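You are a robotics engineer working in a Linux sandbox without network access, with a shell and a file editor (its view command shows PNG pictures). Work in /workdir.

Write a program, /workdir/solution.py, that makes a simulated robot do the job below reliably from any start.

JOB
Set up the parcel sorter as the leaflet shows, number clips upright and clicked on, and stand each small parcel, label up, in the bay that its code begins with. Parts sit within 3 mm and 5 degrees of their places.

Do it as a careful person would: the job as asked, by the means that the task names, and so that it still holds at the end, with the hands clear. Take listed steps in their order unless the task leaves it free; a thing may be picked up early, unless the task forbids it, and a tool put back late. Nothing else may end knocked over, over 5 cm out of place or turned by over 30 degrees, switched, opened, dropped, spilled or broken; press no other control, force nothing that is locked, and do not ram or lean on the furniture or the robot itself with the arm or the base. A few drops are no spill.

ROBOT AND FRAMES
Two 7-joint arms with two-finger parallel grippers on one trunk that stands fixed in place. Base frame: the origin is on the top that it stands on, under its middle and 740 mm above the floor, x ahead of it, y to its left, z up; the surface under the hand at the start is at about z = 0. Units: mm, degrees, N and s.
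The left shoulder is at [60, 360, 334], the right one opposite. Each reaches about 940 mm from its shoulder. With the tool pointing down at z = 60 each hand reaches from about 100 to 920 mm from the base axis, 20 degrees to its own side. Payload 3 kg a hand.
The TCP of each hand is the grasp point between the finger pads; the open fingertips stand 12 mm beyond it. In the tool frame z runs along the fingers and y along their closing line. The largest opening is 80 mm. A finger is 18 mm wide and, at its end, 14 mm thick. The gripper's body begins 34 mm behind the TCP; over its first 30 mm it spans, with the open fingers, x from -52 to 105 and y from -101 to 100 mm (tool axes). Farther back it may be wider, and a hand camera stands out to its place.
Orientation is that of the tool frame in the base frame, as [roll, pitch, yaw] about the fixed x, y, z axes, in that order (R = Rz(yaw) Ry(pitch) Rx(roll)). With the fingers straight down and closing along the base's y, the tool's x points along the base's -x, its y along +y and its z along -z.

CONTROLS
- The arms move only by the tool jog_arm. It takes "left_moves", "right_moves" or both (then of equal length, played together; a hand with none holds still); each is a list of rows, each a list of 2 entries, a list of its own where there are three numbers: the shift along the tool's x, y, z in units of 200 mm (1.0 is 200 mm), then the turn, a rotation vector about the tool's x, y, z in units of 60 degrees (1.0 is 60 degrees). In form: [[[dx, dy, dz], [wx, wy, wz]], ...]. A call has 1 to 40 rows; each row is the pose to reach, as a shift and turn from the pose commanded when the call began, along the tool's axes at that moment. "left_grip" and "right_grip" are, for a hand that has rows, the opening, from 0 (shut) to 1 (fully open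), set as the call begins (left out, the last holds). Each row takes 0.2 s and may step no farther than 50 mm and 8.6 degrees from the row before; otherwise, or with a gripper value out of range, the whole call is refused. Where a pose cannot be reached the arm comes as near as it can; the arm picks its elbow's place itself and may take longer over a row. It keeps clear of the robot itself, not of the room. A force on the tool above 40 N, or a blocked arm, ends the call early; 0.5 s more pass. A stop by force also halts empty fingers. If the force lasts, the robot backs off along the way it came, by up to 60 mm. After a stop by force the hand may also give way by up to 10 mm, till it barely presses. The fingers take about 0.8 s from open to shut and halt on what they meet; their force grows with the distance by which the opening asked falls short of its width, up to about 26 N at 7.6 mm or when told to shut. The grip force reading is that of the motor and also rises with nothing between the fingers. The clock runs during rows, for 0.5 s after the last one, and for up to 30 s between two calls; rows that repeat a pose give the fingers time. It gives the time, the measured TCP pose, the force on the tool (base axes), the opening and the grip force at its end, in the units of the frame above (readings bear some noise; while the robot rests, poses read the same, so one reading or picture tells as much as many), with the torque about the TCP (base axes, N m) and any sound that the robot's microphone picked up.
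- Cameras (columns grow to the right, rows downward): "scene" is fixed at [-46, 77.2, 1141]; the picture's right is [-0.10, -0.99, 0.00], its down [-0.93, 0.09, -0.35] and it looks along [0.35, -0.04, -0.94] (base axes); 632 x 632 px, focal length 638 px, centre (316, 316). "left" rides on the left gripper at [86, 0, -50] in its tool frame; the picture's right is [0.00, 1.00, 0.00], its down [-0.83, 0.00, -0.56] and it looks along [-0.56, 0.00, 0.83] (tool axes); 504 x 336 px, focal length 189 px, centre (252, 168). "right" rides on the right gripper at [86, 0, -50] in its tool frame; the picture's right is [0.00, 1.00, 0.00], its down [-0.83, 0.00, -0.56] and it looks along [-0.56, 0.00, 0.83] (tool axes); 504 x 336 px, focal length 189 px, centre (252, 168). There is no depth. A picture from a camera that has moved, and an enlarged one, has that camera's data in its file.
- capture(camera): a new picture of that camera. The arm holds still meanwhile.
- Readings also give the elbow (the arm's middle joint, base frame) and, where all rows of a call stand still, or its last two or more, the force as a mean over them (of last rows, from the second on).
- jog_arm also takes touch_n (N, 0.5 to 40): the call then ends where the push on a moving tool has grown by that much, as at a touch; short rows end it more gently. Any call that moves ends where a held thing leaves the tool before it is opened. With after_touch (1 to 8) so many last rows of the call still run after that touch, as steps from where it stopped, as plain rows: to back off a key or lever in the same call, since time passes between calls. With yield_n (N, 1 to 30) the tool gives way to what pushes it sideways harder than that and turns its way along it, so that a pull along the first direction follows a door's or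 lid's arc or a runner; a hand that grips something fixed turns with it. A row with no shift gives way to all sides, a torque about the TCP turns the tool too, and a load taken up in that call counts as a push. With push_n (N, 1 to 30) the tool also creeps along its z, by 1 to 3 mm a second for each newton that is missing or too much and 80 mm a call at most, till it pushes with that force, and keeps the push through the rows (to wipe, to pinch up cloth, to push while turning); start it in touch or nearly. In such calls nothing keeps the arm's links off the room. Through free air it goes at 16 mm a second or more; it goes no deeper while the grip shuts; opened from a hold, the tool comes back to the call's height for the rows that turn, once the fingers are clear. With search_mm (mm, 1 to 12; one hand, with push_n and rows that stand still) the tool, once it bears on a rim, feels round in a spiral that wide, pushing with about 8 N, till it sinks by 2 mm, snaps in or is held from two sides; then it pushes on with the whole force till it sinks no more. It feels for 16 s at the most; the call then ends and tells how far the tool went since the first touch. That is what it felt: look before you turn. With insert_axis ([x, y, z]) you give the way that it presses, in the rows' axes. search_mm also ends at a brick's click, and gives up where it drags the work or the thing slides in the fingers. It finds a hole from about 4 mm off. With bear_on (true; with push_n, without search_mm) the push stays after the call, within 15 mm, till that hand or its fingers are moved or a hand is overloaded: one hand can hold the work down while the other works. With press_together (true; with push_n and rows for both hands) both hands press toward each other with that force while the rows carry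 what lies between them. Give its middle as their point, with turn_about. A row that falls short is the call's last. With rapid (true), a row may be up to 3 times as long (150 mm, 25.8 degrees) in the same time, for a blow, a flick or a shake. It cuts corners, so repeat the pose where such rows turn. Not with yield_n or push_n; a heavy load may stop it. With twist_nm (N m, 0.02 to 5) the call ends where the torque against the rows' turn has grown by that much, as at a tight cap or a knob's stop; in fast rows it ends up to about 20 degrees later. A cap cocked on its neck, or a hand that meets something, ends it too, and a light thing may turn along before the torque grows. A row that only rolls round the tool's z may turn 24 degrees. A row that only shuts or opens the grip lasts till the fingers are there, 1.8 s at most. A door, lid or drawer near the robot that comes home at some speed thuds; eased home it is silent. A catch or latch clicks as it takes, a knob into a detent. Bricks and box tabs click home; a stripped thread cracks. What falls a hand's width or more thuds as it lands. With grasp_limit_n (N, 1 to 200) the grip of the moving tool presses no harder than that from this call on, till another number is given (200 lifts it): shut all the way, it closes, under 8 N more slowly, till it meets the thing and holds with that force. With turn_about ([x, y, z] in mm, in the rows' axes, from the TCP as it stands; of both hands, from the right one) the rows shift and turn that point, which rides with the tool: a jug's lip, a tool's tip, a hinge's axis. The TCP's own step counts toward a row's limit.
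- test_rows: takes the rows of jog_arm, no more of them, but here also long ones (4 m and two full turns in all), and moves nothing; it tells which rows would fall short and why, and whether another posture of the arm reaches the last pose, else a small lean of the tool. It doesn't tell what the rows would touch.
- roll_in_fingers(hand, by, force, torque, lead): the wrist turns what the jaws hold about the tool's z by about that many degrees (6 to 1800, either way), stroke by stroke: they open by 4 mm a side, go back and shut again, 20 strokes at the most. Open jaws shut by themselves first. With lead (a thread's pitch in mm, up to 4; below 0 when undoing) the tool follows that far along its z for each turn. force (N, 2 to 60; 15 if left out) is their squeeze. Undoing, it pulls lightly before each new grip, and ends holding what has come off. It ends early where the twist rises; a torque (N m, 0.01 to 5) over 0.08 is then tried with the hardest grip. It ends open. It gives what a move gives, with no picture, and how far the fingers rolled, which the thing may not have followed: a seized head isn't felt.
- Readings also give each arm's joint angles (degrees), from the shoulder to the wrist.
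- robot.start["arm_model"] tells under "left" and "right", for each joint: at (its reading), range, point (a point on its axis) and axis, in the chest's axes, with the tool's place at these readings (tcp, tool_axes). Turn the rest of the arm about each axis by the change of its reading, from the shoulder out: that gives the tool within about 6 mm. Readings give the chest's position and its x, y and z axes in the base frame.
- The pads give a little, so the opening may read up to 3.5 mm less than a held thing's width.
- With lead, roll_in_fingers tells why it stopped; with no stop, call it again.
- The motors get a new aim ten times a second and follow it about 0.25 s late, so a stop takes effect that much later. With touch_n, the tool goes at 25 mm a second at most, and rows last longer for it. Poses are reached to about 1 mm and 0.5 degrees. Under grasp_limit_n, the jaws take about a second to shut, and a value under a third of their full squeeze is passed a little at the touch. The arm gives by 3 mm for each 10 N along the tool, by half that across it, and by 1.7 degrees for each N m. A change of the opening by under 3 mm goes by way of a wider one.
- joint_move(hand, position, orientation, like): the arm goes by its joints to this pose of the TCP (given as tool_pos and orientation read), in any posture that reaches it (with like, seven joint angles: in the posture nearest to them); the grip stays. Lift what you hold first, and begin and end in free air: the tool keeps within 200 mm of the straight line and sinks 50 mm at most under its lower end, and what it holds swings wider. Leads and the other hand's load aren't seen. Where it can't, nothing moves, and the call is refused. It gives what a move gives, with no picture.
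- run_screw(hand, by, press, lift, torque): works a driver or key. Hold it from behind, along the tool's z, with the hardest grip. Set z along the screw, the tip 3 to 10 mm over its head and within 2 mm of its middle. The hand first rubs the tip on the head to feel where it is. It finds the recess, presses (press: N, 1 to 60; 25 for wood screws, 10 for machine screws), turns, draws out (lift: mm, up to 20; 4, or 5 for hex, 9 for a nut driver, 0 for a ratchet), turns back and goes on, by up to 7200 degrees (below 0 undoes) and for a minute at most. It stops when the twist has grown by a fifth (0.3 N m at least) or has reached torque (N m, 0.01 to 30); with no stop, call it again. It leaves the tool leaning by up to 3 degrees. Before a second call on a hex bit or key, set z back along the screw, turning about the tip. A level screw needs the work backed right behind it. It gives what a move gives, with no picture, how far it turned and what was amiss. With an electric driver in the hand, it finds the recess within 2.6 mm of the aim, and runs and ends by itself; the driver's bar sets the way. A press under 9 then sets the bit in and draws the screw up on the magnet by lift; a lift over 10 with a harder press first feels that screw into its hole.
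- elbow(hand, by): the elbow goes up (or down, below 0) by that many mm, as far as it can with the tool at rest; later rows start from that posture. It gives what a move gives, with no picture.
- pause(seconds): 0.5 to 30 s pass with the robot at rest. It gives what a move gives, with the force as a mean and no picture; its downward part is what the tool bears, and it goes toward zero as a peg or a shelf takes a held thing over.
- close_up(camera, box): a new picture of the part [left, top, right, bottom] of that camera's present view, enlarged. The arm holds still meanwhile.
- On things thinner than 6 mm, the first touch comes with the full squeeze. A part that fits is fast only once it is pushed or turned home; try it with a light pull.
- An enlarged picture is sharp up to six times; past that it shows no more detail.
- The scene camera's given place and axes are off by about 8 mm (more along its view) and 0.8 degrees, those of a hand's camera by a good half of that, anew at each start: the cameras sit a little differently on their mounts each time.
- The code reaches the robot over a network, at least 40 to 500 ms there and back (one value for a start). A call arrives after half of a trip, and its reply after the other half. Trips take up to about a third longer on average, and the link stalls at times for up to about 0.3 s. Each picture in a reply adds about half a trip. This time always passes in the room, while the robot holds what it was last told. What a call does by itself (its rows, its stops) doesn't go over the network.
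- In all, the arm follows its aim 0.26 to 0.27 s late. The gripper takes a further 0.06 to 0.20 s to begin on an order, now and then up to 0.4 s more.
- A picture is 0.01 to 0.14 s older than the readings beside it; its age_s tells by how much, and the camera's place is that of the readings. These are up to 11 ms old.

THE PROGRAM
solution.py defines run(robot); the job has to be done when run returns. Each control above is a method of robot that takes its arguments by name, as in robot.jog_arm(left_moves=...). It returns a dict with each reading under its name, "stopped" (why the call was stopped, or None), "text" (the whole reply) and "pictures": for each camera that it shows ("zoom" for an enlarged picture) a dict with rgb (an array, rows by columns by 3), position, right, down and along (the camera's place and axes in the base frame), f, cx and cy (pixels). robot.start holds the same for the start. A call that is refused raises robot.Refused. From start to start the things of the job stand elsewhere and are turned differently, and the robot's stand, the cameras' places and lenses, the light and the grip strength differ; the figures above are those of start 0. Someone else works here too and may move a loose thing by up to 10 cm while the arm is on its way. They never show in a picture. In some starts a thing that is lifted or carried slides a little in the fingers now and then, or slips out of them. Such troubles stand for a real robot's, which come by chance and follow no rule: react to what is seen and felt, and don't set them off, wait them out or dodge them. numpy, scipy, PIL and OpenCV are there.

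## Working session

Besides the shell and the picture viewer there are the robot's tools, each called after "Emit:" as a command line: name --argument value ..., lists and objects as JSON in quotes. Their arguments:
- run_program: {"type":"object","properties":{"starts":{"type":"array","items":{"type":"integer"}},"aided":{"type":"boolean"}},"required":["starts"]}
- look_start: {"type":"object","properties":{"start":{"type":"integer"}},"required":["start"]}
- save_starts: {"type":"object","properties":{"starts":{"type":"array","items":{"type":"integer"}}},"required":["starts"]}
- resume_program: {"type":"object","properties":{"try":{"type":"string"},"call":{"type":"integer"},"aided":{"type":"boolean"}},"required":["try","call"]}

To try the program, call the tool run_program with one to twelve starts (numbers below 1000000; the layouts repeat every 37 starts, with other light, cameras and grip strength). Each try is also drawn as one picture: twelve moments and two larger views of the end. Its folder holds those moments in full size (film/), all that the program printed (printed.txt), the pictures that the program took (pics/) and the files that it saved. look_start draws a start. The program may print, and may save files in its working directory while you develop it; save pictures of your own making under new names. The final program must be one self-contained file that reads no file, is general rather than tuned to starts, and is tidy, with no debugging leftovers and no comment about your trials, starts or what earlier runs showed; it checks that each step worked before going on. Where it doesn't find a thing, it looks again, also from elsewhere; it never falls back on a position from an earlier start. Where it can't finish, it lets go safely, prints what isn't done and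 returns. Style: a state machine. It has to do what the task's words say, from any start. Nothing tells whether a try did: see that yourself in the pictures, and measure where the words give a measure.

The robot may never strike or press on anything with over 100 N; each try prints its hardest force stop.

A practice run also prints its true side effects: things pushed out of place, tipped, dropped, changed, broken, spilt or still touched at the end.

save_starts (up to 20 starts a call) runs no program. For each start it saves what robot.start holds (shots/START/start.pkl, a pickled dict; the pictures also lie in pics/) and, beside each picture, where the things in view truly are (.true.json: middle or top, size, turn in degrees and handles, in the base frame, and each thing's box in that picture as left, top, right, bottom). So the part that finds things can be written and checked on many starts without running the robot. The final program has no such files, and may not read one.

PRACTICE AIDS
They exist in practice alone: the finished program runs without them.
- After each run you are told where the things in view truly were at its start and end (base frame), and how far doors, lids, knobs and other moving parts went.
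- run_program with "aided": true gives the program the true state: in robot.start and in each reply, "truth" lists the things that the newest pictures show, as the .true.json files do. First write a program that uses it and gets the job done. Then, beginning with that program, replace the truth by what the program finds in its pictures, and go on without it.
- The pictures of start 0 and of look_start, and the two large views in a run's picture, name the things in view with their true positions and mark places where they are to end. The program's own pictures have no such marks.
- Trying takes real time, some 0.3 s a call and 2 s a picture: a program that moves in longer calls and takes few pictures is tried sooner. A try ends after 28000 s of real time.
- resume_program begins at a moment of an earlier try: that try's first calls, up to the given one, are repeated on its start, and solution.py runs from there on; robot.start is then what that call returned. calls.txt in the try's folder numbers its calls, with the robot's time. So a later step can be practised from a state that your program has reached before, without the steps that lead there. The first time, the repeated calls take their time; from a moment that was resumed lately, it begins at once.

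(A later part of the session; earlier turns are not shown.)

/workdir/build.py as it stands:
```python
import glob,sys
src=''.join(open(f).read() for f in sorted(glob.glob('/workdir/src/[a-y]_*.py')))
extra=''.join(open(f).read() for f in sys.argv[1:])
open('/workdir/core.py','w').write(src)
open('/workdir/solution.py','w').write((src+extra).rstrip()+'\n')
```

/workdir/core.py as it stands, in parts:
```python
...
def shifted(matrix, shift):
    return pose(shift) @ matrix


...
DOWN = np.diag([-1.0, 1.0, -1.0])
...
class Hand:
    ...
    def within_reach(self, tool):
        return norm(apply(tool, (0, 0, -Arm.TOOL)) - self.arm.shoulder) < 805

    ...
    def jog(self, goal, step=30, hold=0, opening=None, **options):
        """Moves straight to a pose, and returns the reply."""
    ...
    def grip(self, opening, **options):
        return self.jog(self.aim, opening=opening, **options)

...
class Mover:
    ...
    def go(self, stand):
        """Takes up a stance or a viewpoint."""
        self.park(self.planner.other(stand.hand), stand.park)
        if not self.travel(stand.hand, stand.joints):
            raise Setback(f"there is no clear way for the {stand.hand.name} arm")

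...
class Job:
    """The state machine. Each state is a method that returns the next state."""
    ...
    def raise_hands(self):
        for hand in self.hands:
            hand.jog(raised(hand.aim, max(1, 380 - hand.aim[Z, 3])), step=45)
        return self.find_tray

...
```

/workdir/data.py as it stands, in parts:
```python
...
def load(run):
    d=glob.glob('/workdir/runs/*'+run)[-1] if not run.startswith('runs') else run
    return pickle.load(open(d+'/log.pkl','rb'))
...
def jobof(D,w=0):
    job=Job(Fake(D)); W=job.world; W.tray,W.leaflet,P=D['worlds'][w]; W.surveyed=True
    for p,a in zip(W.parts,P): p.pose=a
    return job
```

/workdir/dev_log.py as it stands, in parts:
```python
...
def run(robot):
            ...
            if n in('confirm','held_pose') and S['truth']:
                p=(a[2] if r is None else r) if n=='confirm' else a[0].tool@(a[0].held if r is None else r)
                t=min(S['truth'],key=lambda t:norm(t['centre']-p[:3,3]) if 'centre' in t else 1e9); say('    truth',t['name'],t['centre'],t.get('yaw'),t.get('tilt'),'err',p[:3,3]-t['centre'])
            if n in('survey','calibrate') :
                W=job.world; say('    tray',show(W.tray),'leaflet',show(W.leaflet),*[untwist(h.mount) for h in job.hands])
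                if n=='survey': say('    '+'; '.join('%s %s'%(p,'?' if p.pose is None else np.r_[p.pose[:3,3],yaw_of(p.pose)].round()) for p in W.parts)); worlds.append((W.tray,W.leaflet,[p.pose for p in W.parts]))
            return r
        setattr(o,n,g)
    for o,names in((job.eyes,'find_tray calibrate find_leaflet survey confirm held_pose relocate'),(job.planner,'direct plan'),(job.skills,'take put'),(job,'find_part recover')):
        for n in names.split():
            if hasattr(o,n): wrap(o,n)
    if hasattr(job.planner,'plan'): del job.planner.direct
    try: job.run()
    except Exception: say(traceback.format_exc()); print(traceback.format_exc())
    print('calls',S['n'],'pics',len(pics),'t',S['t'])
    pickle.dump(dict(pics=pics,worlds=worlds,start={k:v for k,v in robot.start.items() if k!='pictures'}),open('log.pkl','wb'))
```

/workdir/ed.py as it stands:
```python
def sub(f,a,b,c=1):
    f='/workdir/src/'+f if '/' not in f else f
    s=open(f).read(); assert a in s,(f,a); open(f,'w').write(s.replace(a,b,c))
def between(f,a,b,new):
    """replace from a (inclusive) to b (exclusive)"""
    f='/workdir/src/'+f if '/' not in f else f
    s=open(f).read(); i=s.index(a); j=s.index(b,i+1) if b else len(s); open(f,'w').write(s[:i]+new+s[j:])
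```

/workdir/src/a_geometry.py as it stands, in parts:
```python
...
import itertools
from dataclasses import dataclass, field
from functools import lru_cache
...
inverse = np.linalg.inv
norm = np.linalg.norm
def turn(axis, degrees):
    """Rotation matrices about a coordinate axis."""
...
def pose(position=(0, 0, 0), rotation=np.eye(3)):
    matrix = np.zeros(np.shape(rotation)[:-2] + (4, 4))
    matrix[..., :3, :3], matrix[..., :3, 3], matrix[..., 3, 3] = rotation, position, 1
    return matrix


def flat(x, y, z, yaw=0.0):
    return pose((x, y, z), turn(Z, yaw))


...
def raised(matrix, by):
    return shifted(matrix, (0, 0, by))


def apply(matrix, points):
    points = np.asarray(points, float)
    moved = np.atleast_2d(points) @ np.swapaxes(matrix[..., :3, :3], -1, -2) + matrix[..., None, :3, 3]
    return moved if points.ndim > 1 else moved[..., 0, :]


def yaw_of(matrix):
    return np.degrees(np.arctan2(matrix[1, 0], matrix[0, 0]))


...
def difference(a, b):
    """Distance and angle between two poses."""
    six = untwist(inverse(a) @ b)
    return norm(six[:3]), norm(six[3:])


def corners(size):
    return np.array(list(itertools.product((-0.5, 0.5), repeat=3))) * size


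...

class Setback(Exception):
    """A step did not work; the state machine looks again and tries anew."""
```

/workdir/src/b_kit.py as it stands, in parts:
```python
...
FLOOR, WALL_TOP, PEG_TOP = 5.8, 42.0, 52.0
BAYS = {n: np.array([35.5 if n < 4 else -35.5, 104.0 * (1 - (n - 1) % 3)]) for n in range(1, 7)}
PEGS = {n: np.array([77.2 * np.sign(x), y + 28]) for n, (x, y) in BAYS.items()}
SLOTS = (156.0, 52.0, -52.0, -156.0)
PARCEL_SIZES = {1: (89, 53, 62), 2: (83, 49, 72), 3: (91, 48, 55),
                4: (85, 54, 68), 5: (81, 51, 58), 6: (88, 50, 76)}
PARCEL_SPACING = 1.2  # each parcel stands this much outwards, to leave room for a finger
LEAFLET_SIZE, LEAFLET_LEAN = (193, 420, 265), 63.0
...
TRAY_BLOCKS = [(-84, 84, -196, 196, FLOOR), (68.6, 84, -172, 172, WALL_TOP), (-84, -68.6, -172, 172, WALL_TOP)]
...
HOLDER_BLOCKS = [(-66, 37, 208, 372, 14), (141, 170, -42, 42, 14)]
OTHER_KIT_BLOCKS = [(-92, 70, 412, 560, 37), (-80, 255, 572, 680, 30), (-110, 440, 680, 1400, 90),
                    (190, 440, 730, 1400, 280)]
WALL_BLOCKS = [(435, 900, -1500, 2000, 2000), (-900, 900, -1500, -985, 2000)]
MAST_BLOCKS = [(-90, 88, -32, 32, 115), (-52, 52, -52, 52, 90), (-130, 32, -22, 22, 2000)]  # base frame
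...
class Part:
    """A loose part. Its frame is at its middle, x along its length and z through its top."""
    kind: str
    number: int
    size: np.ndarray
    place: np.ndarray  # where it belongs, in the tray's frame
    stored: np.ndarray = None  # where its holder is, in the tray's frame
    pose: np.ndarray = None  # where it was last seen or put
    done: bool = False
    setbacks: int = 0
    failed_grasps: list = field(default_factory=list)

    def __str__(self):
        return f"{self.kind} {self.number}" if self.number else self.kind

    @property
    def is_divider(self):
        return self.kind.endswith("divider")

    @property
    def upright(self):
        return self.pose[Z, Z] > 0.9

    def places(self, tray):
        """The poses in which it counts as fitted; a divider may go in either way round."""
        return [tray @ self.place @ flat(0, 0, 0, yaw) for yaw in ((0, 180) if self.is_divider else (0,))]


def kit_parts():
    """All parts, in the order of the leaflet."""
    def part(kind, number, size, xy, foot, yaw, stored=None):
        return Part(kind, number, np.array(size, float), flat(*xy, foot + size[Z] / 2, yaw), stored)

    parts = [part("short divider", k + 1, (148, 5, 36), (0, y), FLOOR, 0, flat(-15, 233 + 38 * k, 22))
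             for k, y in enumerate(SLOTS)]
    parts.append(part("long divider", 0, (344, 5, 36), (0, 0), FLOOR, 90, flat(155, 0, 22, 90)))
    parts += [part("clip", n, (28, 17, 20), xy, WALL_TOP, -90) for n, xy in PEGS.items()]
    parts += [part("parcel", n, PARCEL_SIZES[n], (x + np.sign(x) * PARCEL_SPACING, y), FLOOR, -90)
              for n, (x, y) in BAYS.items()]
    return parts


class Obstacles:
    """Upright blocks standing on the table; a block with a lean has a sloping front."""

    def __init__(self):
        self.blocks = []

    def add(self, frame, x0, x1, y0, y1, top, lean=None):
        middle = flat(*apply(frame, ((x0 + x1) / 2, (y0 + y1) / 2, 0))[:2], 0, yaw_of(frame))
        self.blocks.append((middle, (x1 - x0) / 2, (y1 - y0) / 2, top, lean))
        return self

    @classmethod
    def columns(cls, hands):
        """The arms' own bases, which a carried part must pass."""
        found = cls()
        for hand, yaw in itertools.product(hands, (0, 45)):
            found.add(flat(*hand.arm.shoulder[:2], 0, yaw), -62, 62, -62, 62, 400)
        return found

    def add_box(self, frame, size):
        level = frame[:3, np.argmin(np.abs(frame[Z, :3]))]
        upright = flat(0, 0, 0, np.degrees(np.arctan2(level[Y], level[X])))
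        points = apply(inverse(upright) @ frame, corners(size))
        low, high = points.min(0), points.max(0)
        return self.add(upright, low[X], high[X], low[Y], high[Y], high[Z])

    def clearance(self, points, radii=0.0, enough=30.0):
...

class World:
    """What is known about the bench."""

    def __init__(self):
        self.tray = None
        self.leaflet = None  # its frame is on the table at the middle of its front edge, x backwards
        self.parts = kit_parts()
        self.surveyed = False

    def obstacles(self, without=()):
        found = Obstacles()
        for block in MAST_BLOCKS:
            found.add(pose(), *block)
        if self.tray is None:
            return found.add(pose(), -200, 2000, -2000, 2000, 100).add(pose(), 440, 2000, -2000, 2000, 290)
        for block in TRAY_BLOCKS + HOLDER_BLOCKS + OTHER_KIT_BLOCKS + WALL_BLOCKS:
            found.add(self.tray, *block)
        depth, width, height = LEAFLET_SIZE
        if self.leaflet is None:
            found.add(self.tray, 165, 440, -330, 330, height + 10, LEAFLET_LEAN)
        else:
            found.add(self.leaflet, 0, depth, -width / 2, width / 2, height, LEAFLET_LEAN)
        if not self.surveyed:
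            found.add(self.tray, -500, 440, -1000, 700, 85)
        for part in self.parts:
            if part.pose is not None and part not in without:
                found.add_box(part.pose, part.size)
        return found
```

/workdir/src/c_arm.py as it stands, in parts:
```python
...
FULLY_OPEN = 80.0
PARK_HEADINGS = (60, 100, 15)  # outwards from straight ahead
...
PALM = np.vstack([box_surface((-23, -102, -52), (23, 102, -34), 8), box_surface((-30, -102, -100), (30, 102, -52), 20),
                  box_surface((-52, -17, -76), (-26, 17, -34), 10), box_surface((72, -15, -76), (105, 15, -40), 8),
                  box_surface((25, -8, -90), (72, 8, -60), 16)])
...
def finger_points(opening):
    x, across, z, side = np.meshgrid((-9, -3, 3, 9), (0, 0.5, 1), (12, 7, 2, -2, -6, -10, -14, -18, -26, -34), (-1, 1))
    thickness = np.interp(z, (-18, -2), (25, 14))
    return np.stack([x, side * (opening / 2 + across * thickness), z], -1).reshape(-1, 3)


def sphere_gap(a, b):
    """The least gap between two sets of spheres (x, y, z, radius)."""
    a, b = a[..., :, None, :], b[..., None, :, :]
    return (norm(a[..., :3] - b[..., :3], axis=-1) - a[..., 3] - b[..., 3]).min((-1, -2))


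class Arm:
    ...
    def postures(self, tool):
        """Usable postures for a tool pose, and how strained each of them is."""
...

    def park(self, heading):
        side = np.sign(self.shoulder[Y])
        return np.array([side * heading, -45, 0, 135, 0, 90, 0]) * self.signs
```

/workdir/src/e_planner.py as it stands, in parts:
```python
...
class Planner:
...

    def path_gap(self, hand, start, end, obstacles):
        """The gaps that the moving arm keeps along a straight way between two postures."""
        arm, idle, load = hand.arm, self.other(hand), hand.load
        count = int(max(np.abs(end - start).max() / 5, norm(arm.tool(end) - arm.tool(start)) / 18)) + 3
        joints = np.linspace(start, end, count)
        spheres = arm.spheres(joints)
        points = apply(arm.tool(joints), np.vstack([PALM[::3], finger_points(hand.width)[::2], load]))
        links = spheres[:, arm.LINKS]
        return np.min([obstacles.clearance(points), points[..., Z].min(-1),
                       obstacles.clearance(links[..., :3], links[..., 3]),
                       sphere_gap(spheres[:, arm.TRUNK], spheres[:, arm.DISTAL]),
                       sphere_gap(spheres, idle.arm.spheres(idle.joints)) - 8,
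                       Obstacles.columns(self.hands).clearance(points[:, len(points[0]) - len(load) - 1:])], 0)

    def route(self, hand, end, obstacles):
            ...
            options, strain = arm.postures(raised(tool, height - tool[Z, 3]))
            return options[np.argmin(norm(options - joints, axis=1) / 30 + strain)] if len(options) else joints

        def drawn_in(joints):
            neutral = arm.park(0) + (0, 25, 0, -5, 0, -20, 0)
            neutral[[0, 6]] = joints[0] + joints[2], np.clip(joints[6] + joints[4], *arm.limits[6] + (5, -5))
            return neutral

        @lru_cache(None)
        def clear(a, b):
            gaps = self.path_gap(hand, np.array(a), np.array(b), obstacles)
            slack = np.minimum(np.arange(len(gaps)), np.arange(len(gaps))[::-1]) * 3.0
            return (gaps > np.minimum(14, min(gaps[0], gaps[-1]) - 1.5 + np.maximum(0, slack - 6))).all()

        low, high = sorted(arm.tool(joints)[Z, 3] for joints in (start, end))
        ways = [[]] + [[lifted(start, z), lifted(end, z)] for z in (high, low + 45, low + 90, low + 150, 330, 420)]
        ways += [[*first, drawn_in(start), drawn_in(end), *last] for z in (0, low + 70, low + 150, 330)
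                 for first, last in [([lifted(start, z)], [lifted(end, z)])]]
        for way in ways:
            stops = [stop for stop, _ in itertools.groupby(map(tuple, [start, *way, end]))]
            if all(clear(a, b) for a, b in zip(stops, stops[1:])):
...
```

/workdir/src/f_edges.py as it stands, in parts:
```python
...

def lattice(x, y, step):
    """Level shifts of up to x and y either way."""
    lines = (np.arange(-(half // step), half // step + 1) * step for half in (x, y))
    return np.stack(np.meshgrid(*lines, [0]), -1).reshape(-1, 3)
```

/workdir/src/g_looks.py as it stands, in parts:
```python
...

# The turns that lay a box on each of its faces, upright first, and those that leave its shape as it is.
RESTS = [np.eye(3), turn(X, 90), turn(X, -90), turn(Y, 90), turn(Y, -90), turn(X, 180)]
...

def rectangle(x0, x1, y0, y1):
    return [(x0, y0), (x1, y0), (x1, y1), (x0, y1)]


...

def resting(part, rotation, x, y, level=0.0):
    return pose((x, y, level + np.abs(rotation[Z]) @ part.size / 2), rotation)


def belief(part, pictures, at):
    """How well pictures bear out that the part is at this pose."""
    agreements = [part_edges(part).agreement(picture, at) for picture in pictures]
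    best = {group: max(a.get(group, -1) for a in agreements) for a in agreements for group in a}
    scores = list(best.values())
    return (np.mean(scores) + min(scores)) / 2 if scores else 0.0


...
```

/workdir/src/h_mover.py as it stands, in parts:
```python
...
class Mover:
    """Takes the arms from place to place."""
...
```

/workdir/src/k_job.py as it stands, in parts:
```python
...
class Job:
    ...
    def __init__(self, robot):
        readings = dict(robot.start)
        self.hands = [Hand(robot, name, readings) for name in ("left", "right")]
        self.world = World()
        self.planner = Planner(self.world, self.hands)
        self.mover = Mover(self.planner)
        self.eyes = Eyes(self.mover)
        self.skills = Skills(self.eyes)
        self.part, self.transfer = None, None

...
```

```bash
cd /workdir && python - <<'E'
from ed import *
# ---- kit: steps, faster obstacles, a leaflet that may give way
sub('b_kit.py','''    kind: str
    number: int
''','''    kind: str
    number: int
    step: int  # of the leaflet
''')
between('b_kit.py','def kit_parts','class World','''def kit_parts():
    """All parts, in the order of the leaflet."""
    def part(kind, number, step, size, xy, foot, yaw, stored=None):
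        return Part(kind, number, step, np.array(size, float), flat(*xy, foot + size[Z] / 2, yaw), stored)

    parts = [part("short divider", k + 1, 2, (148, 5, 36), (0, y), FLOOR, 0, flat(-15, 233 + 38 * k, 22))
             for k, y in enumerate(SLOTS)]
    parts.append(part("long divider", 0, 3, (344, 5, 36), (0, 0), FLOOR, 90, flat(155, 0, 22, 90)))
    parts += [part("clip", n, 4, (28, 17, 20), xy, WALL_TOP, -90) for n, xy in PEGS.items()]
    parts += [part("parcel", n, 5 + (n > 3), PARCEL_SIZES[n], (x + np.sign(x) * PARCEL_SPACING, y), FLOOR, -90)
              for n, (x, y) in BAYS.items()]
    return parts


class Obstacles:
    """Upright blocks standing on the table. A block's front may lean back."""

    def __init__(self):
        self.blocks = np.zeros((0, 9))

    def add(self, frame, x0, x1, y0, y1, top, lean=90):
        middle = apply(frame, ((x0 + x1) / 2, (y0 + y1) / 2, 0))[:2]
        directions = [function(np.radians(angle)) for angle in (yaw_of(frame), lean) for function in (np.cos, np.sin)]
        self.blocks = np.vstack([self.blocks, (*middle, (x1 - x0) / 2, (y1 - y0) / 2, top, *directions)])
        return self

    def add_box(self, frame, size):
        level = frame[:3, np.argmin(np.abs(frame[Z, :3]))]
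        upright = flat(0, 0, 0, np.degrees(np.arctan2(level[Y], level[X])))
        points = apply(inverse(upright) @ frame, corners(size))
        low, high = points.min(0), points.max(0)
        return self.add(upright, low[X], high[X], low[Y], high[Y], high[Z])

    def add_columns(self, hands):
        """The arms' own bases, which a carried part must pass."""
        for hand, yaw in itertools.product(hands, (0, 45)):
            self.add(flat(*hand.arm.shoulder[:2], 0, yaw), -62, 62, -62, 62, 400)
            self.add(flat(*hand.arm.shoulder[:2], 0), -155, 75, -95, 95, 20)
        return self

    def clearance(self, points, radii=0.0, enough=30.0):
        """The least gap between the blocks and each set of spheres, counted up to enough."""
        def gaps(at, blocks):
            middle_x, middle_y, half_x, half_y, top, cos, sin, cos_lean, sin_lean = blocks.T
            dx, dy, z = at[..., X, None] - middle_x, at[..., Y, None] - middle_y, at[..., Z, None]
            x, y = dx * cos + dy * sin, dy * cos - dx * sin
            sides = np.maximum(np.maximum(x - half_x, z * cos_lean - (x + half_x) * sin_lean), np.abs(y) - half_y)
            return np.maximum(sides, z - top)

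        low, high = points.reshape(-1, 3).min(0), points.reshape(-1, 3).max(0)
        reach = np.max(radii) + enough
        near = gaps(np.r_[(low + high)[:2] / 2, low[Z]], self.blocks) < norm((high - low)[:2]) / 2 + reach
        blocks = self.blocks[near & (self.blocks[:, 4] > low[Z] - reach)]
        return np.minimum((gaps(points, blocks).min(-1, initial=reach) - radii).min(-1), enough)


''')
between('b_kit.py','    def obstacles(',None,'''    def obstacles(self, without=(), give=0):
        """All that is in a hand's way, with the leaflet pushed back by give."""
        found = Obstacles()
        for block in MAST_BLOCKS:
            found.add(pose(), *block)
        if self.tray is None:
            return found.add(pose(), -200, 2000, -2000, 2000, 100).add(pose(), 440, 2000, -2000, 2000, 290)
        for block in TRAY_BLOCKS + HOLDER_BLOCKS + OTHER_KIT_BLOCKS + WALL_BLOCKS:
            found.add(self.tray, *block)
        depth, width, height = LEAFLET_SIZE
        if self.leaflet is None:
            found.add(self.tray, 165, 440, -330, 330, height + 10, LEAFLET_LEAN)
        else:
            found.add(self.leaflet, give, depth + give, -width / 2, width / 2, height, LEAFLET_LEAN)
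        if not self.surveyed:
            found.add(self.tray, -500, 440, -1000, 700, 85)
        for part in self.parts:
            if part.pose is not None and part not in without:
                found.add_box(part.pose, part.size)
        return found


''')
s=open('src/e_planner.py').read()
route=s[s.index('    def path_gap'):].replace('Obstacles.columns(self.hands)','Obstacles().add_columns(self.hands)')
open('src/e_planner.py','w').write('''# ---------------------------------------------------------------------------- postures and routes

@dataclass(eq=False)
class Viewpoint:
    hand: object
    heading: float
    slope: float
    joints: np.ndarray
    park: float
    strain: float


class Navigator:
    """Finds postures and routes that keep the arms clear of the bench and of the robot itself."""

    def __init__(self, world, hands):
        self.world, self.hands = world, hands

    def other(self, hand):
        return next(h for h in self.hands if h is not hand)

    def parking(self, hand, spheres):
        """The heading at which the other arm is best out of the way of these spheres, and the gap."""
        idle, options = self.other(hand), []
        for heading in sorted(PARK_HEADINGS, key=lambda heading: heading != idle.parked):
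            options.append((heading, sphere_gap(idle.arm.parked_spheres(heading), spheres).min()))
            if options[-1][1] > 70:
                break
        return max(options, key=lambda option: option[1])

    def posture(self, hand, tools, obstacles):
        """Joints for the first tool pose from which the others can be reached, parking and strain."""
        arm = hand.arm
        options = []
        for tool in tools:
            options.append(arm.postures(tool))
            if not len(options[-1][0]):
                return None
        chains, strain = [options[0][0][::2]], options[0][1][::2]
        for others, other_strain in options[1:]:
            steps = np.abs(chains[-1][:, None] - others)
            effort = other_strain + np.maximum(0, steps[..., 4] + steps[..., 6] - 20) / 25
            chains.append(others[effort.argmin(1)])
            strain = strain + effort.min(1)
        spheres = arm.spheres(np.stack(chains, 1))
        links = spheres[..., arm.LINKS, :]
        own_gap = sphere_gap(spheres[..., arm.TRUNK, :], spheres[..., arm.DISTAL, :]).min(1)
        strain = strain / len(tools) + np.maximum(0, 35 - own_gap) / 8
        usable = np.flatnonzero((own_gap > 12) & (obstacles.clearance(links[..., :3], links[..., 3]).min(1) > 8))
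        for index in usable[np.argsort(strain[usable])][::3]:
            park, gap = self.parking(hand, spheres[index])
            if gap > 30:
                return chains[0][index], park, strain[index] + max(0, 60 - gap) / 8
        return None

'''+route)
sub('c_arm.py','''    def park(self, heading):''','''    @lru_cache(None)
    def parked_spheres(self, heading):
        return self.spheres(self.park(heading))

    def park(self, heading):''')
open('src/e_transfer.py','w').write('''# ---------------------------------------------------------------------------- planning the transfers

CARRY_HEIGHT = {"short divider": 78, "long divider": 78, "clip": 84, "parcel": 98}  # of a part's foot
DIVIDER_LEAN = 7.0  # how far the long divider can lean in its holder
LEAFLET_GIVES = (0, 12, 26)  # how far the hand may ease the leaflet back to make room
DEAR = 11.0  # a transfer that costs more is only made if nothing better is found

# The turns that lay a box on each of its faces, upright first.
RESTS = [np.eye(3), turn(X, 90), turn(X, -90), turn(Y, 90), turn(Y, -90), turn(X, 180)]


@dataclass(eq=False)
class Grasp:
    tool: np.ndarray  # in the part's frame
    width: float
    cost: float
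    tip: np.ndarray = field(default_factory=pose)  # how the part moves as the fingers shut, in its frame
    exact: bool = True


@dataclass(eq=False)
class Stance:
    """How an arm stands to take or leave a part: it comes straight down from hover to tool."""
    hand: object
    tool: np.ndarray
    hover: np.ndarray
    joints: np.ndarray
    park: float  # where the other arm waits
    opening: float
    cost: float


@dataclass(eq=False)
class Transfer:
    part: Part
    grasp: Grasp
    pick: Stance
    goal: np.ndarray
    put: Stance
    cost: float
    final: bool = False
    give: float = 0


def resting(part, rotation, x, y, level=0.0):
    return pose((x, y, level + np.abs(rotation[Z]) @ part.size / 2), rotation)


def turns_needed(part, rotation):
    """How many transfers it takes to stand a part upright; each turns it about the line between the fingers."""
    if rotation[Z, Z] > 0.7:
        return 0
    return 1 if abs(rotation[Z, X]) > 0.7 or (part.kind == "clip" and rotation[Z, Z] > -0.7) else 2


def grasps(part, at):
    """Ways to hold a part that rests at this pose, the most natural first."""
    up_axis = np.argmax(np.abs(at[Z, :3]))
    up, height = np.eye(3)[up_axis] * np.sign(at[Z, up_axis]), part.size[up_axis]
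    if part.is_divider:
        depths = {6: 0, 0: 0.5, -3: 1} if height > 10 else {-8.5: 0}
        offsets = {0: 0, 25: 1, 50: 2.5} if part.kind == "short divider" else {0: 0, 30: 1, 60: 3}
    elif part.kind == "clip":
        depths, offsets = {4: 0, 1.5: 0.3, -2: 1}, {0: 0, 5: 1}
    else:
        depths, offsets = {10: 0, 4: 0.3, 0: 0.6, -2.5: 1.2}, {0: 0, 6: 0.2, 18: 1.5, 30: 3}
    pitches = {0: 0, 15: 1, -15: 1.2, 25: 2, -25: 2.4, 35: 3, -35: 4, 45: 4.5, -45: 5, 55: 6}
    found = []
    for axis, side in itertools.product(range(3), (1, -1)):
        if axis == up_axis or part.size[axis] > FULLY_OPEN - 3:
            continue
        across = np.eye(3)[axis] * side
        level = np.column_stack([np.cross(up, across), across, -up])
        for depth, offset, pitch in itertools.product(depths, {*offsets, *(-o for o in offsets)}, pitches):
            if abs(offset) + 9 <= np.abs(level[:, X]) @ part.size / 2:
                tool = pose(up * (height / 2 - depth) + level[:, X] * offset, level @ turn(Y, pitch))
                found.append(Grasp(tool, part.size[axis], depths[depth] + offsets[abs(offset)] + pitches[pitch]))
    if part.kind == "long divider" and up_axis == Z:
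        foot = pose(-up * height / 2)
        found += [Grasp(g.tool, g.width, g.cost + 0.5, foot @ pose(rotation=turn(X, lean)) @ inverse(foot))
                  for g in found for lean in (DIVIDER_LEAN, -DIVIDER_LEAN)]
    if part.kind == "clip":
        found += [Grasp(g.tool, g.width, g.cost + 2 + abs(yaw) / 15, pose(rotation=turn(up_axis, yaw)), exact=False)
                  for g in found if g.width < 21 and not (g.tool[:3, 3] * (1 - np.abs(up))).any() for yaw in (15, -15, 30, -30)]
    return sorted(found, key=lambda grasp: grasp.cost)


class Planner:
    """Decides which part is moved next, with which grasp and to where."""

    def __init__(self, navigator):
        self.navigator, self.world, self.hands = navigator, navigator.world, navigator.hands

    def room(self, part, at, tool, obstacles, placing):
        """The opening and a cost for tightness, or None where the gripper does not fit."""
        palm = apply(tool, PALM)
        if palm[:, Z].min() < 5 or apply(tool, finger_points(20))[:, Z].min() < 1.4:
            return None
        palm_gap = obstacles.clearance(palm, enough=14)
        if palm_gap < 2.5 or (np.abs(apply(inverse(at), palm)) < part.size / 2 + 3).all(1).any():
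            return None
        width = 2 * np.abs(apply(inverse(tool) @ at, corners(part.size))[:, Y]).max()
        options = []
        for play in (4, 2.5, 1.5) if placing else (9, 6, 4, 2.5):
            opening = min(width + 2 * play, FULLY_OPEN)
            gap = obstacles.clearance(apply(tool, finger_points(opening)), enough=6)
            if gap > (-1.5 if placing else 1.5):
                options.append(((6 - gap) * 0.5 + max(0, 6 - play) * (0.15 if placing else 0.4), opening))
            if gap == 6:
                break
        if not options:
            return None
        cost, opening = min(options)
        return opening, cost + (14 - palm_gap) * 0.25

    def stance(self, hand, part, at, tool, room, obstacles):
        opening, cost = room
        usual = max(45, CARRY_HEIGHT[part.kind] - apply(at, corners(part.size))[:, Z].min())
        for lift, extra in ((usual, 0), (48, 1.5))[:1 + (usual > 55)]:
            found = self.navigator.posture(hand, [raised(tool, lift), raised(tool, lift / 2), tool], obstacles)
            if found:
                joints, park, strain = found
                return Stance(hand, tool, raised(tool, lift), joints, park, opening, cost + strain + extra)
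        return None

    def picks(self, part, at, obstacles, exact=False):
        """Each way to take a part, as a grasp and a stance, in the order of the grasps."""
        for grasp in grasps(part, at):
            tool = at @ grasp.tip @ grasp.tool
            able = [hand for hand in self.hands if hand.within_reach(tool) and (grasp.exact or not exact)]
            room = able and self.room(part, at, tool, obstacles, placing=False)
            for hand in able if room else ():
                stance = self.stance(hand, part, at, tool, room, obstacles)
                if stance:
                    stance.cost += grasp.cost + part.misgivings(hand, tool) + 0.4 * (hand.parked is not None)
                    yield grasp, stance

    def put(self, hand, part, goal, grasp, obstacles):
        tool = goal @ grasp.tool
        room = tool[Z, Z] < -0.5 and hand.within_reach(tool) and self.room(part, goal, tool, obstacles, placing=True)
        stance = self.stance(hand, part, goal, tool, room, obstacles) if room else None
        if stance:
            stance.cost += part.misgivings(hand, tool)
        return stance

    def cheapest(self, part, picks, goals, obstacles):
        """The best transfer from one of the picks to one of the goals, or None."""
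        best, least = None, np.inf
        for grasp, pick in picks:
            if grasp.cost + 2.5 > least:
                break
            for goal in goals if pick.cost < least else ():
                put = self.put(pick.hand, part, goal, grasp, obstacles)
                if put and pick.cost + put.cost < least:
                    least = pick.cost + put.cost
                    best = Transfer(part, grasp, pick, goal, put, least)
        return best

    def direct(self, part, at, obstacles):
        """The best way to fit an upright part with a single grasp, or None."""
        picks = self.picks(part, at, obstacles, exact=True)
        transfer = self.cheapest(part, picks, part.places(self.world.tray), obstacles)
        if transfer:
            transfer.final = True
        return transfer

    def free_spots(self, part):
        """Places on the table with room round them, the handiest first."""
        spots = lattice(220, 900, 20) + (380, 0, 0)
        gaps = self.world.obstacles([part]).add_columns(self.hands).clearance(spots[:, None], enough=130)
        gaps -= max(part.size) / 2
        reach = np.array([np.abs(norm(spots - hand.arm.shoulder * (1, 1, 0), axis=1) - 460) for hand in self.hands])
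        scores = reach.min(0) / 150 + np.maximum(0, reach.max(0) - 200) / 150 - np.minimum(gaps, 85) / 25
        scores += (norm(spots - part.pose[:3, 3], axis=1) + norm(spots - self.world.tray[:3, 3], axis=1)) / 600
        chosen = []
        for index in np.argsort(scores):
            if gaps[index] > 25 and len(chosen) < 6 and all(norm(spots[index] - spot) > 110 for spot in chosen):
                chosen.append(spots[index])
        return chosen

    def aside(self, part, picks, obstacles):
        """A transfer to a free spot, from which the part can be fitted or is nearer to upright."""
        needed = turns_needed(part, part.pose)
        rests = [rest for rest in RESTS if turns_needed(part, rest) == max(0, needed - 1)]
        best = None
        for count, spot in enumerate(self.free_spots(part)):
            goals = [resting(part, turn(Z, yaw) @ rest, *spot[:2]) for yaw in range(0, 360, 45) for rest in rests]
            options = filter(None, (self.cheapest(part, picks, [goal], obstacles) for goal in goals))
            for transfer in sorted(options, key=lambda transfer: transfer.cost)[:3]:
                onward = self.direct(part, transfer.goal, obstacles) if needed < 2 else transfer
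                if onward and (best is None or transfer.cost + onward.cost < best.cost):
                    best = replace(transfer, cost=transfer.cost + onward.cost)
            if best and (count > 1 or best.cost < picks[0][1].cost + 6):
                break
        return best

    def good_picks(self, part, obstacles):
        """The best few picks of each sort."""
        sorts = {}
        for grasp, stance in sorted(self.picks(part, part.pose, obstacles), key=lambda pick: pick[1].cost):
            sort = (stance.hand, *np.round(grasp.tool[:3, Y]), *np.round(grasp.tool[:3, Z] * 3))
            sorts.setdefault(sort, (grasp, stance))
        return list(sorts.values())

    def hardness(self, part, obstacles):
        """The cost of the easiest pick."""
        least = np.inf
        for grasp, stance in self.picks(part, part.pose, obstacles):
            least = min(least, stance.cost)
            if grasp.cost + 1 > least:
                break
        return least

    def options(self, part):
        """Transfers that bring a part nearer to its place, the simplest first."""
        world = self.world
        by_leaflet = norm(apply(inverse(world.leaflet), part.pose[:3, 3]) / (110, 330, np.inf), np.inf) < 1
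        for give in LEAFLET_GIVES[:1 + 2 * by_leaflet]:
            obstacles = world.obstacles([part], give)
            transfer = self.direct(part, part.pose, obstacles) if part.upright else None
            if transfer:
                yield replace(transfer, give=give, cost=transfer.cost + give / 8)
            picks = [] if part.is_divider and transfer else self.good_picks(part, obstacles)
            transfer = self.aside(part, picks, obstacles) if picks and not part.is_divider else None
            if transfer:
                yield replace(transfer, give=give, cost=transfer.cost + give / 8)
        hardness = self.hardness(part, world.obstacles([part]))
        for other in world.parts:
            if other is part or other.done or other.is_divider or other.pose is None:
                continue
            if norm(other.pose[:3, 3] - part.pose[:3, 3]) < 190:
                eased = self.hardness(part, world.obstacles([part, other]))
                transfer = self.clear_away(other) if eased < hardness - 3 else None
                if transfer:
                    yield replace(transfer, cost=eased + 6)

    def clear_away(self, part):
        obstacles = self.world.obstacles([part])
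        picks = self.good_picks(part, obstacles)
        return self.aside(part, picks, obstacles) if picks else None

    def plan(self, part):
        """The next transfer on behalf of a part, or None."""
        found = []
        for transfer in self.options(part):
            found.append(transfer)
            if transfer.cost < DEAR:
                break
        return min(found, key=lambda transfer: transfer.cost, default=None)

    def shut_in(self, part, others):
        """The other parts that are much harder to take once this one is in its place."""
        place = part.places(self.world.tray)[0]
        near = [other for other in others if other is not part and other.pose is not None
                and other.kind == "clip" and norm(other.pose[:3, 3] - place[:3, 3]) < 140]
        return [other for other in near
                if self.hardness(other, self.world.obstacles([part, other]).add_box(place, part.size))
                > self.hardness(other, self.world.obstacles([part, other])) + 1.5]


''')
sub('a_geometry.py','import dataclass, field','import dataclass, field, replace')
sub('b_kit.py','failed_grasps: list = field(default_factory=list)','failures: list = field(default_factory=list)  # the hands and tool poses that did not work')
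sub('b_kit.py','    def places(self','''    def misgivings(self, hand, tool):
        """A cost for trying again what did not work before."""
        return 4.0 * sum(hand is failed and max(difference(tool, at)) < 14 for failed, at in self.failures)

    def places(self''')
between('g_looks.py','# The turns that lay','def rectangle','''# The turns that leave a box's shape as it is.
FLIPS = [pose(rotation=rotation) for rotation in (np.eye(3), turn(Z, 180), turn(X, 180), turn(Y, 180))]


''')
between('g_looks.py','def resting','def belief','')
s=open('src/f_edges.py').read(); i=s.index('def lattice'); lat=s[i:]; open('src/f_edges.py','w').write(s[:i])
sub('a_geometry.py','class Setback',lat+'class Setback')
for f in ('h_mover.py','i_eyes.py'):
    s=open('src/'+f).read().replace('planner','navigator'); open('src/'+f,'w').write(s)
sub('k_job.py','''        self.planner = Planner(self.world, self.hands)
        self.mover = Mover(self.planner)''','''        navigator = Navigator(self.world, self.hands)
        self.planner, self.mover = Planner(navigator), Mover(navigator)''')
E
python build.py; cat > sim.py <<'E'
import os; os.environ['OMP_NUM_THREADS']=os.environ['OPENBLAS_NUM_THREADS']='1'
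from data import *
import sys,time,multiprocessing as mp
L=pickle.load(open('layouts.pkl','rb')); D=load('016_start125'); D=dict(start=D['start'])
def mkjob(k): return jobof(dict(D,worlds=[L[k]]))
def one(k):
    job=mkjob(k); W=job.world; P=job.planner; out=[]; t0=time.time(); n=0
    for p in W.parts: p.done=p.pose is None
    while n<30:
        todo=[p for p in W.parts if not p.done]
        if not todo: break
        todo=[p for p in todo if p.step==todo[0].step]; n+=1
        part=next((p for p in todo if not P.shut_in(p,todo)),None)
        if part is None: part=P.shut_in(todo[0],todo)[0]; T=P.clear_away(part); out.append('mutual')
        else: T=P.plan(part)
        nm=lambda p:'%s%d(%d,%d)'%(p.kind[0].upper(),p.number,*p.pose[:2,3])
        if T is None: out.append('FAIL '+nm(part)); part.done=True; part.pose=part.places(W.tray)[0]; continue
        if T.cost>9 or not T.final or T.give: out.append('%s%s %s%.0f+%.0f%s'%(nm(T.part),'' if T.final else '>(%d,%d)'%tuple(T.goal[:2,3]),T.pick.hand.name[0],T.pick.cost,T.put.cost,' g%d'%T.give if T.give else ''))
        T.part.pose=T.goal; T.part.done=T.final
        if T.give: W.leaflet=W.leaflet@flat(T.give-8,0,0)
    return '%d [%ds] '%(k,time.time()-t0)+'; '.join(out)
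if __name__=='__main__':
    with mp.Pool(2) as pool:
        for r in pool.imap(one,[int(a) for a in sys.argv[1:]] or range(37)): print(r,flush=True)
E
timeout 570 python sim.py 0 1 2 3 4 5 6 7 8 9 10 11 12 13
```

```text
0 [40s] C2(427,192)>(460,160) l10+1; P5(145,-34)>(520,-260) r5+0; FAIL P6(192,-350)
1 [15s] C2(403,341)>(160,-80) l6+2; FAIL C5(425,196); P5(127,39) r4+6
2 [11s] 
3 [32s] FAIL C3(664,396); C4(560,481)>(460,-180) l0+0
4 [8s] L0(465,55) r3+0 g26; FAIL C5(128,64)
5 [134s] FAIL C5(427,-366); P3(86,-563) r9+2; P4(397,-683) r5+4; P5(326,-575)>(520,100) r2+0
6 [62s] L0(465,55) r3+0 g12; FAIL C3(414,112); P1(221,-458) r12+1; P3(212,-238) l9+1; FAIL P6(56,-172)
7 [37s] C2(187,264) r9+2; C3(422,81)>(460,160) l9+0; C4(584,366) l3+6; FAIL P3(190,-271)
8 [35s] L0(465,105) r4+0 g12; P6(203,-338)>(380,-220) r12+1
9 [78s] P1(128,76)>(520,-320) r5+0; C3(141,245)>(380,-340) l22+5; C4(413,436)>(460,40) l1+1; P6(181,-264) l12+1
10 [33s] C5(99,192) r12+0; P5(148,-183)>(520,-240) l6+1
11 [25s] L0(465,55) r3+0 g12; C3(112,106)>(460,160) r7+2; P6(215,-432)>(380,-280) r12+0
12 [33s] C3(87,199)>(160,120) l13+4; FAIL C5(416,236); P3(107,-131)>(520,-280) l6+1
13 [38s] C4(412,-156)>(160,-100) l9+1; C5(120,93)>(160,140) r8+1; P3(152,-567) r5+4; P4(243,-420)>(520,240) r10+0
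```

```bash
cd /workdir && cat > why.py <<'E'
from sim import *
import collections
def why(k,i):
    job=mkjob(k); W=job.world; P=job.planner; N=P.navigator; part=W.parts[i]
    for p in W.parts:
        if p.step<part.step: p.pose=p.places(W.tray)[0]
    O=W.obstacles([part]); c=collections.Counter(); best={}
    print(k,part,part.pose[:2,3].round(),'tray',(inverse(W.tray)@part.pose)[:2,3].round(),'leaf',(inverse(W.leaflet)@part.pose)[:2,3].round(),'yaw',round(yaw_of(part.pose)))
    for g in grasps(part,part.pose):
        tool=part.pose@g.tip@g.tool
        if not P.room(part,part.pose,tool,O,False):
            palm=apply(tool,PALM); w=2*np.abs(apply(inverse(tool)@part.pose,corners(part.size))[:,Y]).max()
            if palm[:,2].min()<5 or apply(tool,finger_points(20))[:,Z].min()<1.4: continue
            a,b=O.clearance(palm)-2.5,O.clearance(apply(tool,finger_points(w+5)))-1.5
            c['palm' if a<b else 'finger']+=1
            if min(a,b)>best.get('room',(-99,))[0]: best['room']=(round(min(a,b),1),round(a,1),round(b,1),round(g.cost,1),g.width)
            continue
        for h in job.hands:
            arm=h.arm; Q,s=arm.postures(tool)
            if not len(Q) or not len(arm.postures(raised(tool,48))[0]): c[h.name,'noik']+=1; continue
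            S=arm.spheres(Q); links=S[:,arm.LINKS]; idle=N.other(h)
            a=sphere_gap(S[:,arm.TRUNK],S[:,arm.DISTAL]); b=O.clearance(links[...,:3],links[...,3]); d=np.max([sphere_gap(S,idle.arm.parked_spheres(k)) for k in PARK_HEADINGS],0)
            m=np.minimum(np.minimum(a-12,b-8),d-30); j=m.argmax()
            c[h.name,'ok' if m[j]>0 else ['self','bench','other'][np.argmin([a[j]-12,b[j]-8,d[j]-30])]]+=1
            if m[j]>best.get(h.name,(-999,))[0]: best[h.name]=(m[j].round(),'self/bench/other',a[j].round(),b[j].round(),d[j].round(),Q[j].round(),tool[:3,2])
    print('  ',dict(c))
    for k in best: print('   ',k,*best[k])
if __name__=='__main__':
    for a in sys.argv[1:]:
        k,n=a.split(':'); why(int(k),{'C':4,'P':10,'S':-1,'L':4}[n[0]]+int(n[1]))
E
python why.py 0:P6 1:C5 3:C3 4:C5 5:C5 6:C3 6:P6 7:P3 12:C5
```

```text
0 parcel 6 [ 192. -350.] tray [-119. -405.] leaf [-360. -419.] yaw 88
   {('left', 'other'): 294, ('right', 'noik'): 449, ('left', 'noik'): 163, 'palm': 102, 'finger': 1, ('right', 'self'): 8}
    left -20.0 self/bench/other 342.0 26.0 10.0 [  54.   48.   25.  116.   -2.  -23. -205.] [-0.02 -0.71 -0.71]
    room 27.3 27.3 28.5 6.5 50.0
    right -0.0 self/bench/other 12.0 20.0 324.0 [160.  61. -61. 171.  50.  66. -65.] [-0.03 -0.82 -0.57]
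1 clip 5 [425. 196.] tray [114.  91.] leaf [-116.  105.] yaw 107
   {'finger': 158, 'palm': 80}
    room -1.8 -1.6 -1.8 6.2 17.0
3 clip 3 [664. 396.] tray [353. 241.] leaf [171. 275.] yaw -145
   {'palm': 238}
    room -8.1 -8.1 28.5 2 17.0
4 clip 5 [128.  64.] tray [-183.    9.] leaf [-369.  -25.] yaw -61
   {'palm': 238}
    room -2.5 -2.5 17.7 7.4 17.0
5 clip 5 [ 427. -366.] tray [116. -21.] leaf [-86. -13.] yaw 111
   {'finger': 131, 'palm': 107}
    room -1.4 -1.4 -0.4 7.0 17.0
6 clip 3 [414. 112.] tray [103.  57.] leaf [-95.  47.] yaw 108
   {'finger': 174, 'palm': 64}
    room -8.4 -6.9 -8.4 8.0 17.0
6 parcel 6 [  56. -172.] tray [-255. -227.] leaf [-472. -213.] yaw 121
   {('left', 'bench'): 161, ('right', 'noik'): 341, ('left', 'other'): 222, ('left', 'ok'): 15, 'palm': 162, ('right', 'bench'): 57}
    left 8.0 self/bench/other 277.0 16.0 40.0 [ 20.  65.  72. 121. -76.  63.  75.] [ 0.  0. -1.]
    room 27.5 27.5 28.5 3 50.0
    right -2.0 self/bench/other 13.0 6.0 271.0 [-146.   67.  -77.  171.   64.   77.  115.] [ 0.3  -0.49 -0.82]
7 parcel 3 [ 190. -271.] tray [-121. -326.] leaf [-350. -323.] yaw 120
   {('left', 'other'): 294, ('right', 'noik'): 328, 'palm': 206, ('right', 'self'): 4, ('left', 'noik'): 20, ('left', 'bench'): 26, ('right', 'ok'): 4, ('right', 'bench'): 4}
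    left -14.0 self/bench/other 339.0 30.0 16.0 [  69.   36.    6.  114. -111.   11.  -59.] [ 0.29 -0.5  -0.82]
    room 27.5 27.5 28.5 2.2 48.0
    right 4.0 self/bench/other 16.0 12.0 289.0 [ 21.  15.  47. 169. -56.  64.   7.] [ 0.41 -0.71 -0.57]
12 clip 5 [417. 236.] tray [106. 131.] leaf [-109.  160.] yaw -117
   {'finger': 186, 'palm': 52}
    room -6.2 2.2 -6.2 5 17.0
```

```bash
cd /workdir && timeout 575 python sim.py 14 15 16 17 18 19 20 21 22 23 24 25 26 27 28 29 30 31 32 33 34 35 36
```

```text
14 [55s] L0(465,105) r3+0 g12; C2(519,357)>(540,400) l7+1; P1(210,-387) l8+4; FAIL P6(97,-233)
15 [17s] L0(465,-44) l3+0 g26; FAIL C2(379,148); C3(176,-17)>(460,-140) l5+2
16 [31s] L0(467,6) r3+0 g26; C4(588,311) l8+2; C6(420,119)>(520,360) l12+1; P6(217,-371)>(500,-320) r10+1
17 [54s] C5(183,264)>(460,40) l18+3; C4(414,243)>(580,-180) r11+0; C6(503,309)>(520,-280) r11+0; P5(204,-270)>(440,-180) l3+0
18 [107s] FAIL C1(76,63); C5(429,-195)>(480,140) r6+1; C6(417,4)>(480,140) l0+0; C6(480,140) l5+5; P4(195,-470)>(520,100) r9+0; P5(402,-528)>(520,100) r0+0; P6(207,-596)>(520,100) r4+0
19 [26s] L0(466,56) r3+0 g12; C1(124,99)>(460,160) r9+3; FAIL C3(424,-26); C4(462,266) r5+1 g12
20 [66s] FAIL C6(496,-239); P3(189,-499) r8+3; P5(340,-505)>(520,140) r2+0; P6(187,-687)>(520,140) r1+0
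```

```bash
cd /workdir && cat > dev_q.py <<'E'


import pickle
def quick(job,k):
    W=job.world; W.tray,W.leaflet,P=pickle.load(open('/workdir/layouts.pkl','rb'))[k]; W.surveyed=True
    for p,a in zip(W.parts,P): p.pose=a
    job.raise_hands()
def truth(hand,part):
    T=hand.robot.capture(camera=hand.name)['truth']
    t=min((t for t in T if ('clip' in t['name'])==(part.kind=='clip') and ('divider' in t['name'])==part.is_divider),key=lambda t:norm(t['centre']-part.pose[:3,3]))
    part.pose=flat(*t['centre'],t['yaw']); return t['centre'],t['yaw'],t.get('tilt')
E
cat > dev_x.py <<'E'


def _run_x(self):
    quick(self,23); W=self.world; N=self.mover.navigator
    def hover(h,tool):
        j,p,_=N.posture(h,[raised(tool,70),tool],W.obstacles()); self.mover.go(Viewpoint(h,0,0,j,p,0))
    L,R=self.hands
    clip=min(W.parts[5:11],key=lambda p:norm(p.pose[:2,3]-(498,433))); parcel=min(W.parts[11:],key=lambda p:norm(p.pose[:2,3]-(525,-385)))
    for h,part,moves in((R,parcel,[(6,(-50,0,0),0,0),(6,(0,-40,0),0,0),(6,(0,0,0),40,0),(3,(40,0,0),0,0),(6,(-40,0,0),0,25)]),(L,clip,[(5,(40,0,0),0,0),(5,(0,-40,0),0,0),(5,(0,0,0),40,0),(2.5,(0,40,0),0,0),(5,(-30,0,0),0,25)])):
        for k,(f,d,yaw,pitch) in enumerate(moves):
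            def at(): return pose(part.pose[:3,3]+(0,0,part.size[2]/2),DOWN@turn(Y,pitch))@pose((0,0,-12))
            hover(h,at()); h.grip(80); a=truth(h,part); tool=at(); h.grip(0)
            h.jog(raised(tool,10)); h.jog(raised(tool,-4),step=3,touch_n=2)
            goal=shifted(pose(rotation=turn(Z,yaw)@h.aim[:3,:3]),h.aim[:3,3]+d)
            r=h.jog(goal,step=4,push_n=f,**({'insert_axis':list(-h.aim[2,:3])} if pitch else {})); F=h.force
            h.jog(raised(h.tool,70)); h.grip(80); b=truth(h,part)
            print(part,f,d,yaw,pitch,a,'->',b,'F',F,r['stopped'])
    h,part=L,clip
    for yaw,off in((17,0),(31,0),(45,0),(60,0),(75,0),(90,26),(45,20),(0,22)):
        a=truth(h,part); tool=flat(*part.pose[:2,3],16,yaw_of(part.pose)+90+yaw)
        if abs((yaw_of(tool)+180)%360-180)>90: tool=tool@flat(0,0,0,180)
        tool=tool@pose((0,off,0),DOWN); hover(h,tool); h.jog(raised(tool,3)); h.jog(tool); h.grip(0); w=h.width
        h.jog(raised(tool,40)); b=truth(h,part); goal=shifted(tool,np.r_[np.array([540,430])-tool[:2,3],0]); h.jog(raised(goal,40)); h.jog(raised(goal,-2),step=5,touch_n=4); w2=h.width; h.grip(60); h.jog(raised(goal,70)); h.grip(80)
        part.pose=flat(540,430,10); print('rough',yaw,off,a,'w',w,w2,'held',b,'set',truth(h,part))
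Job.run=_run_x
E
python - <<'E'
from ed import *
sub('/workdir/dev_log.py',"(job.planner,'direct plan')","(job.planner,'plan')")
sub('/workdir/dev_log.py',"    if hasattr(job.planner,'plan'): del job.planner.direct\n","")
E
python build.py dev_q.py dev_x.py dev_log.py
```

```text
(no output)
```

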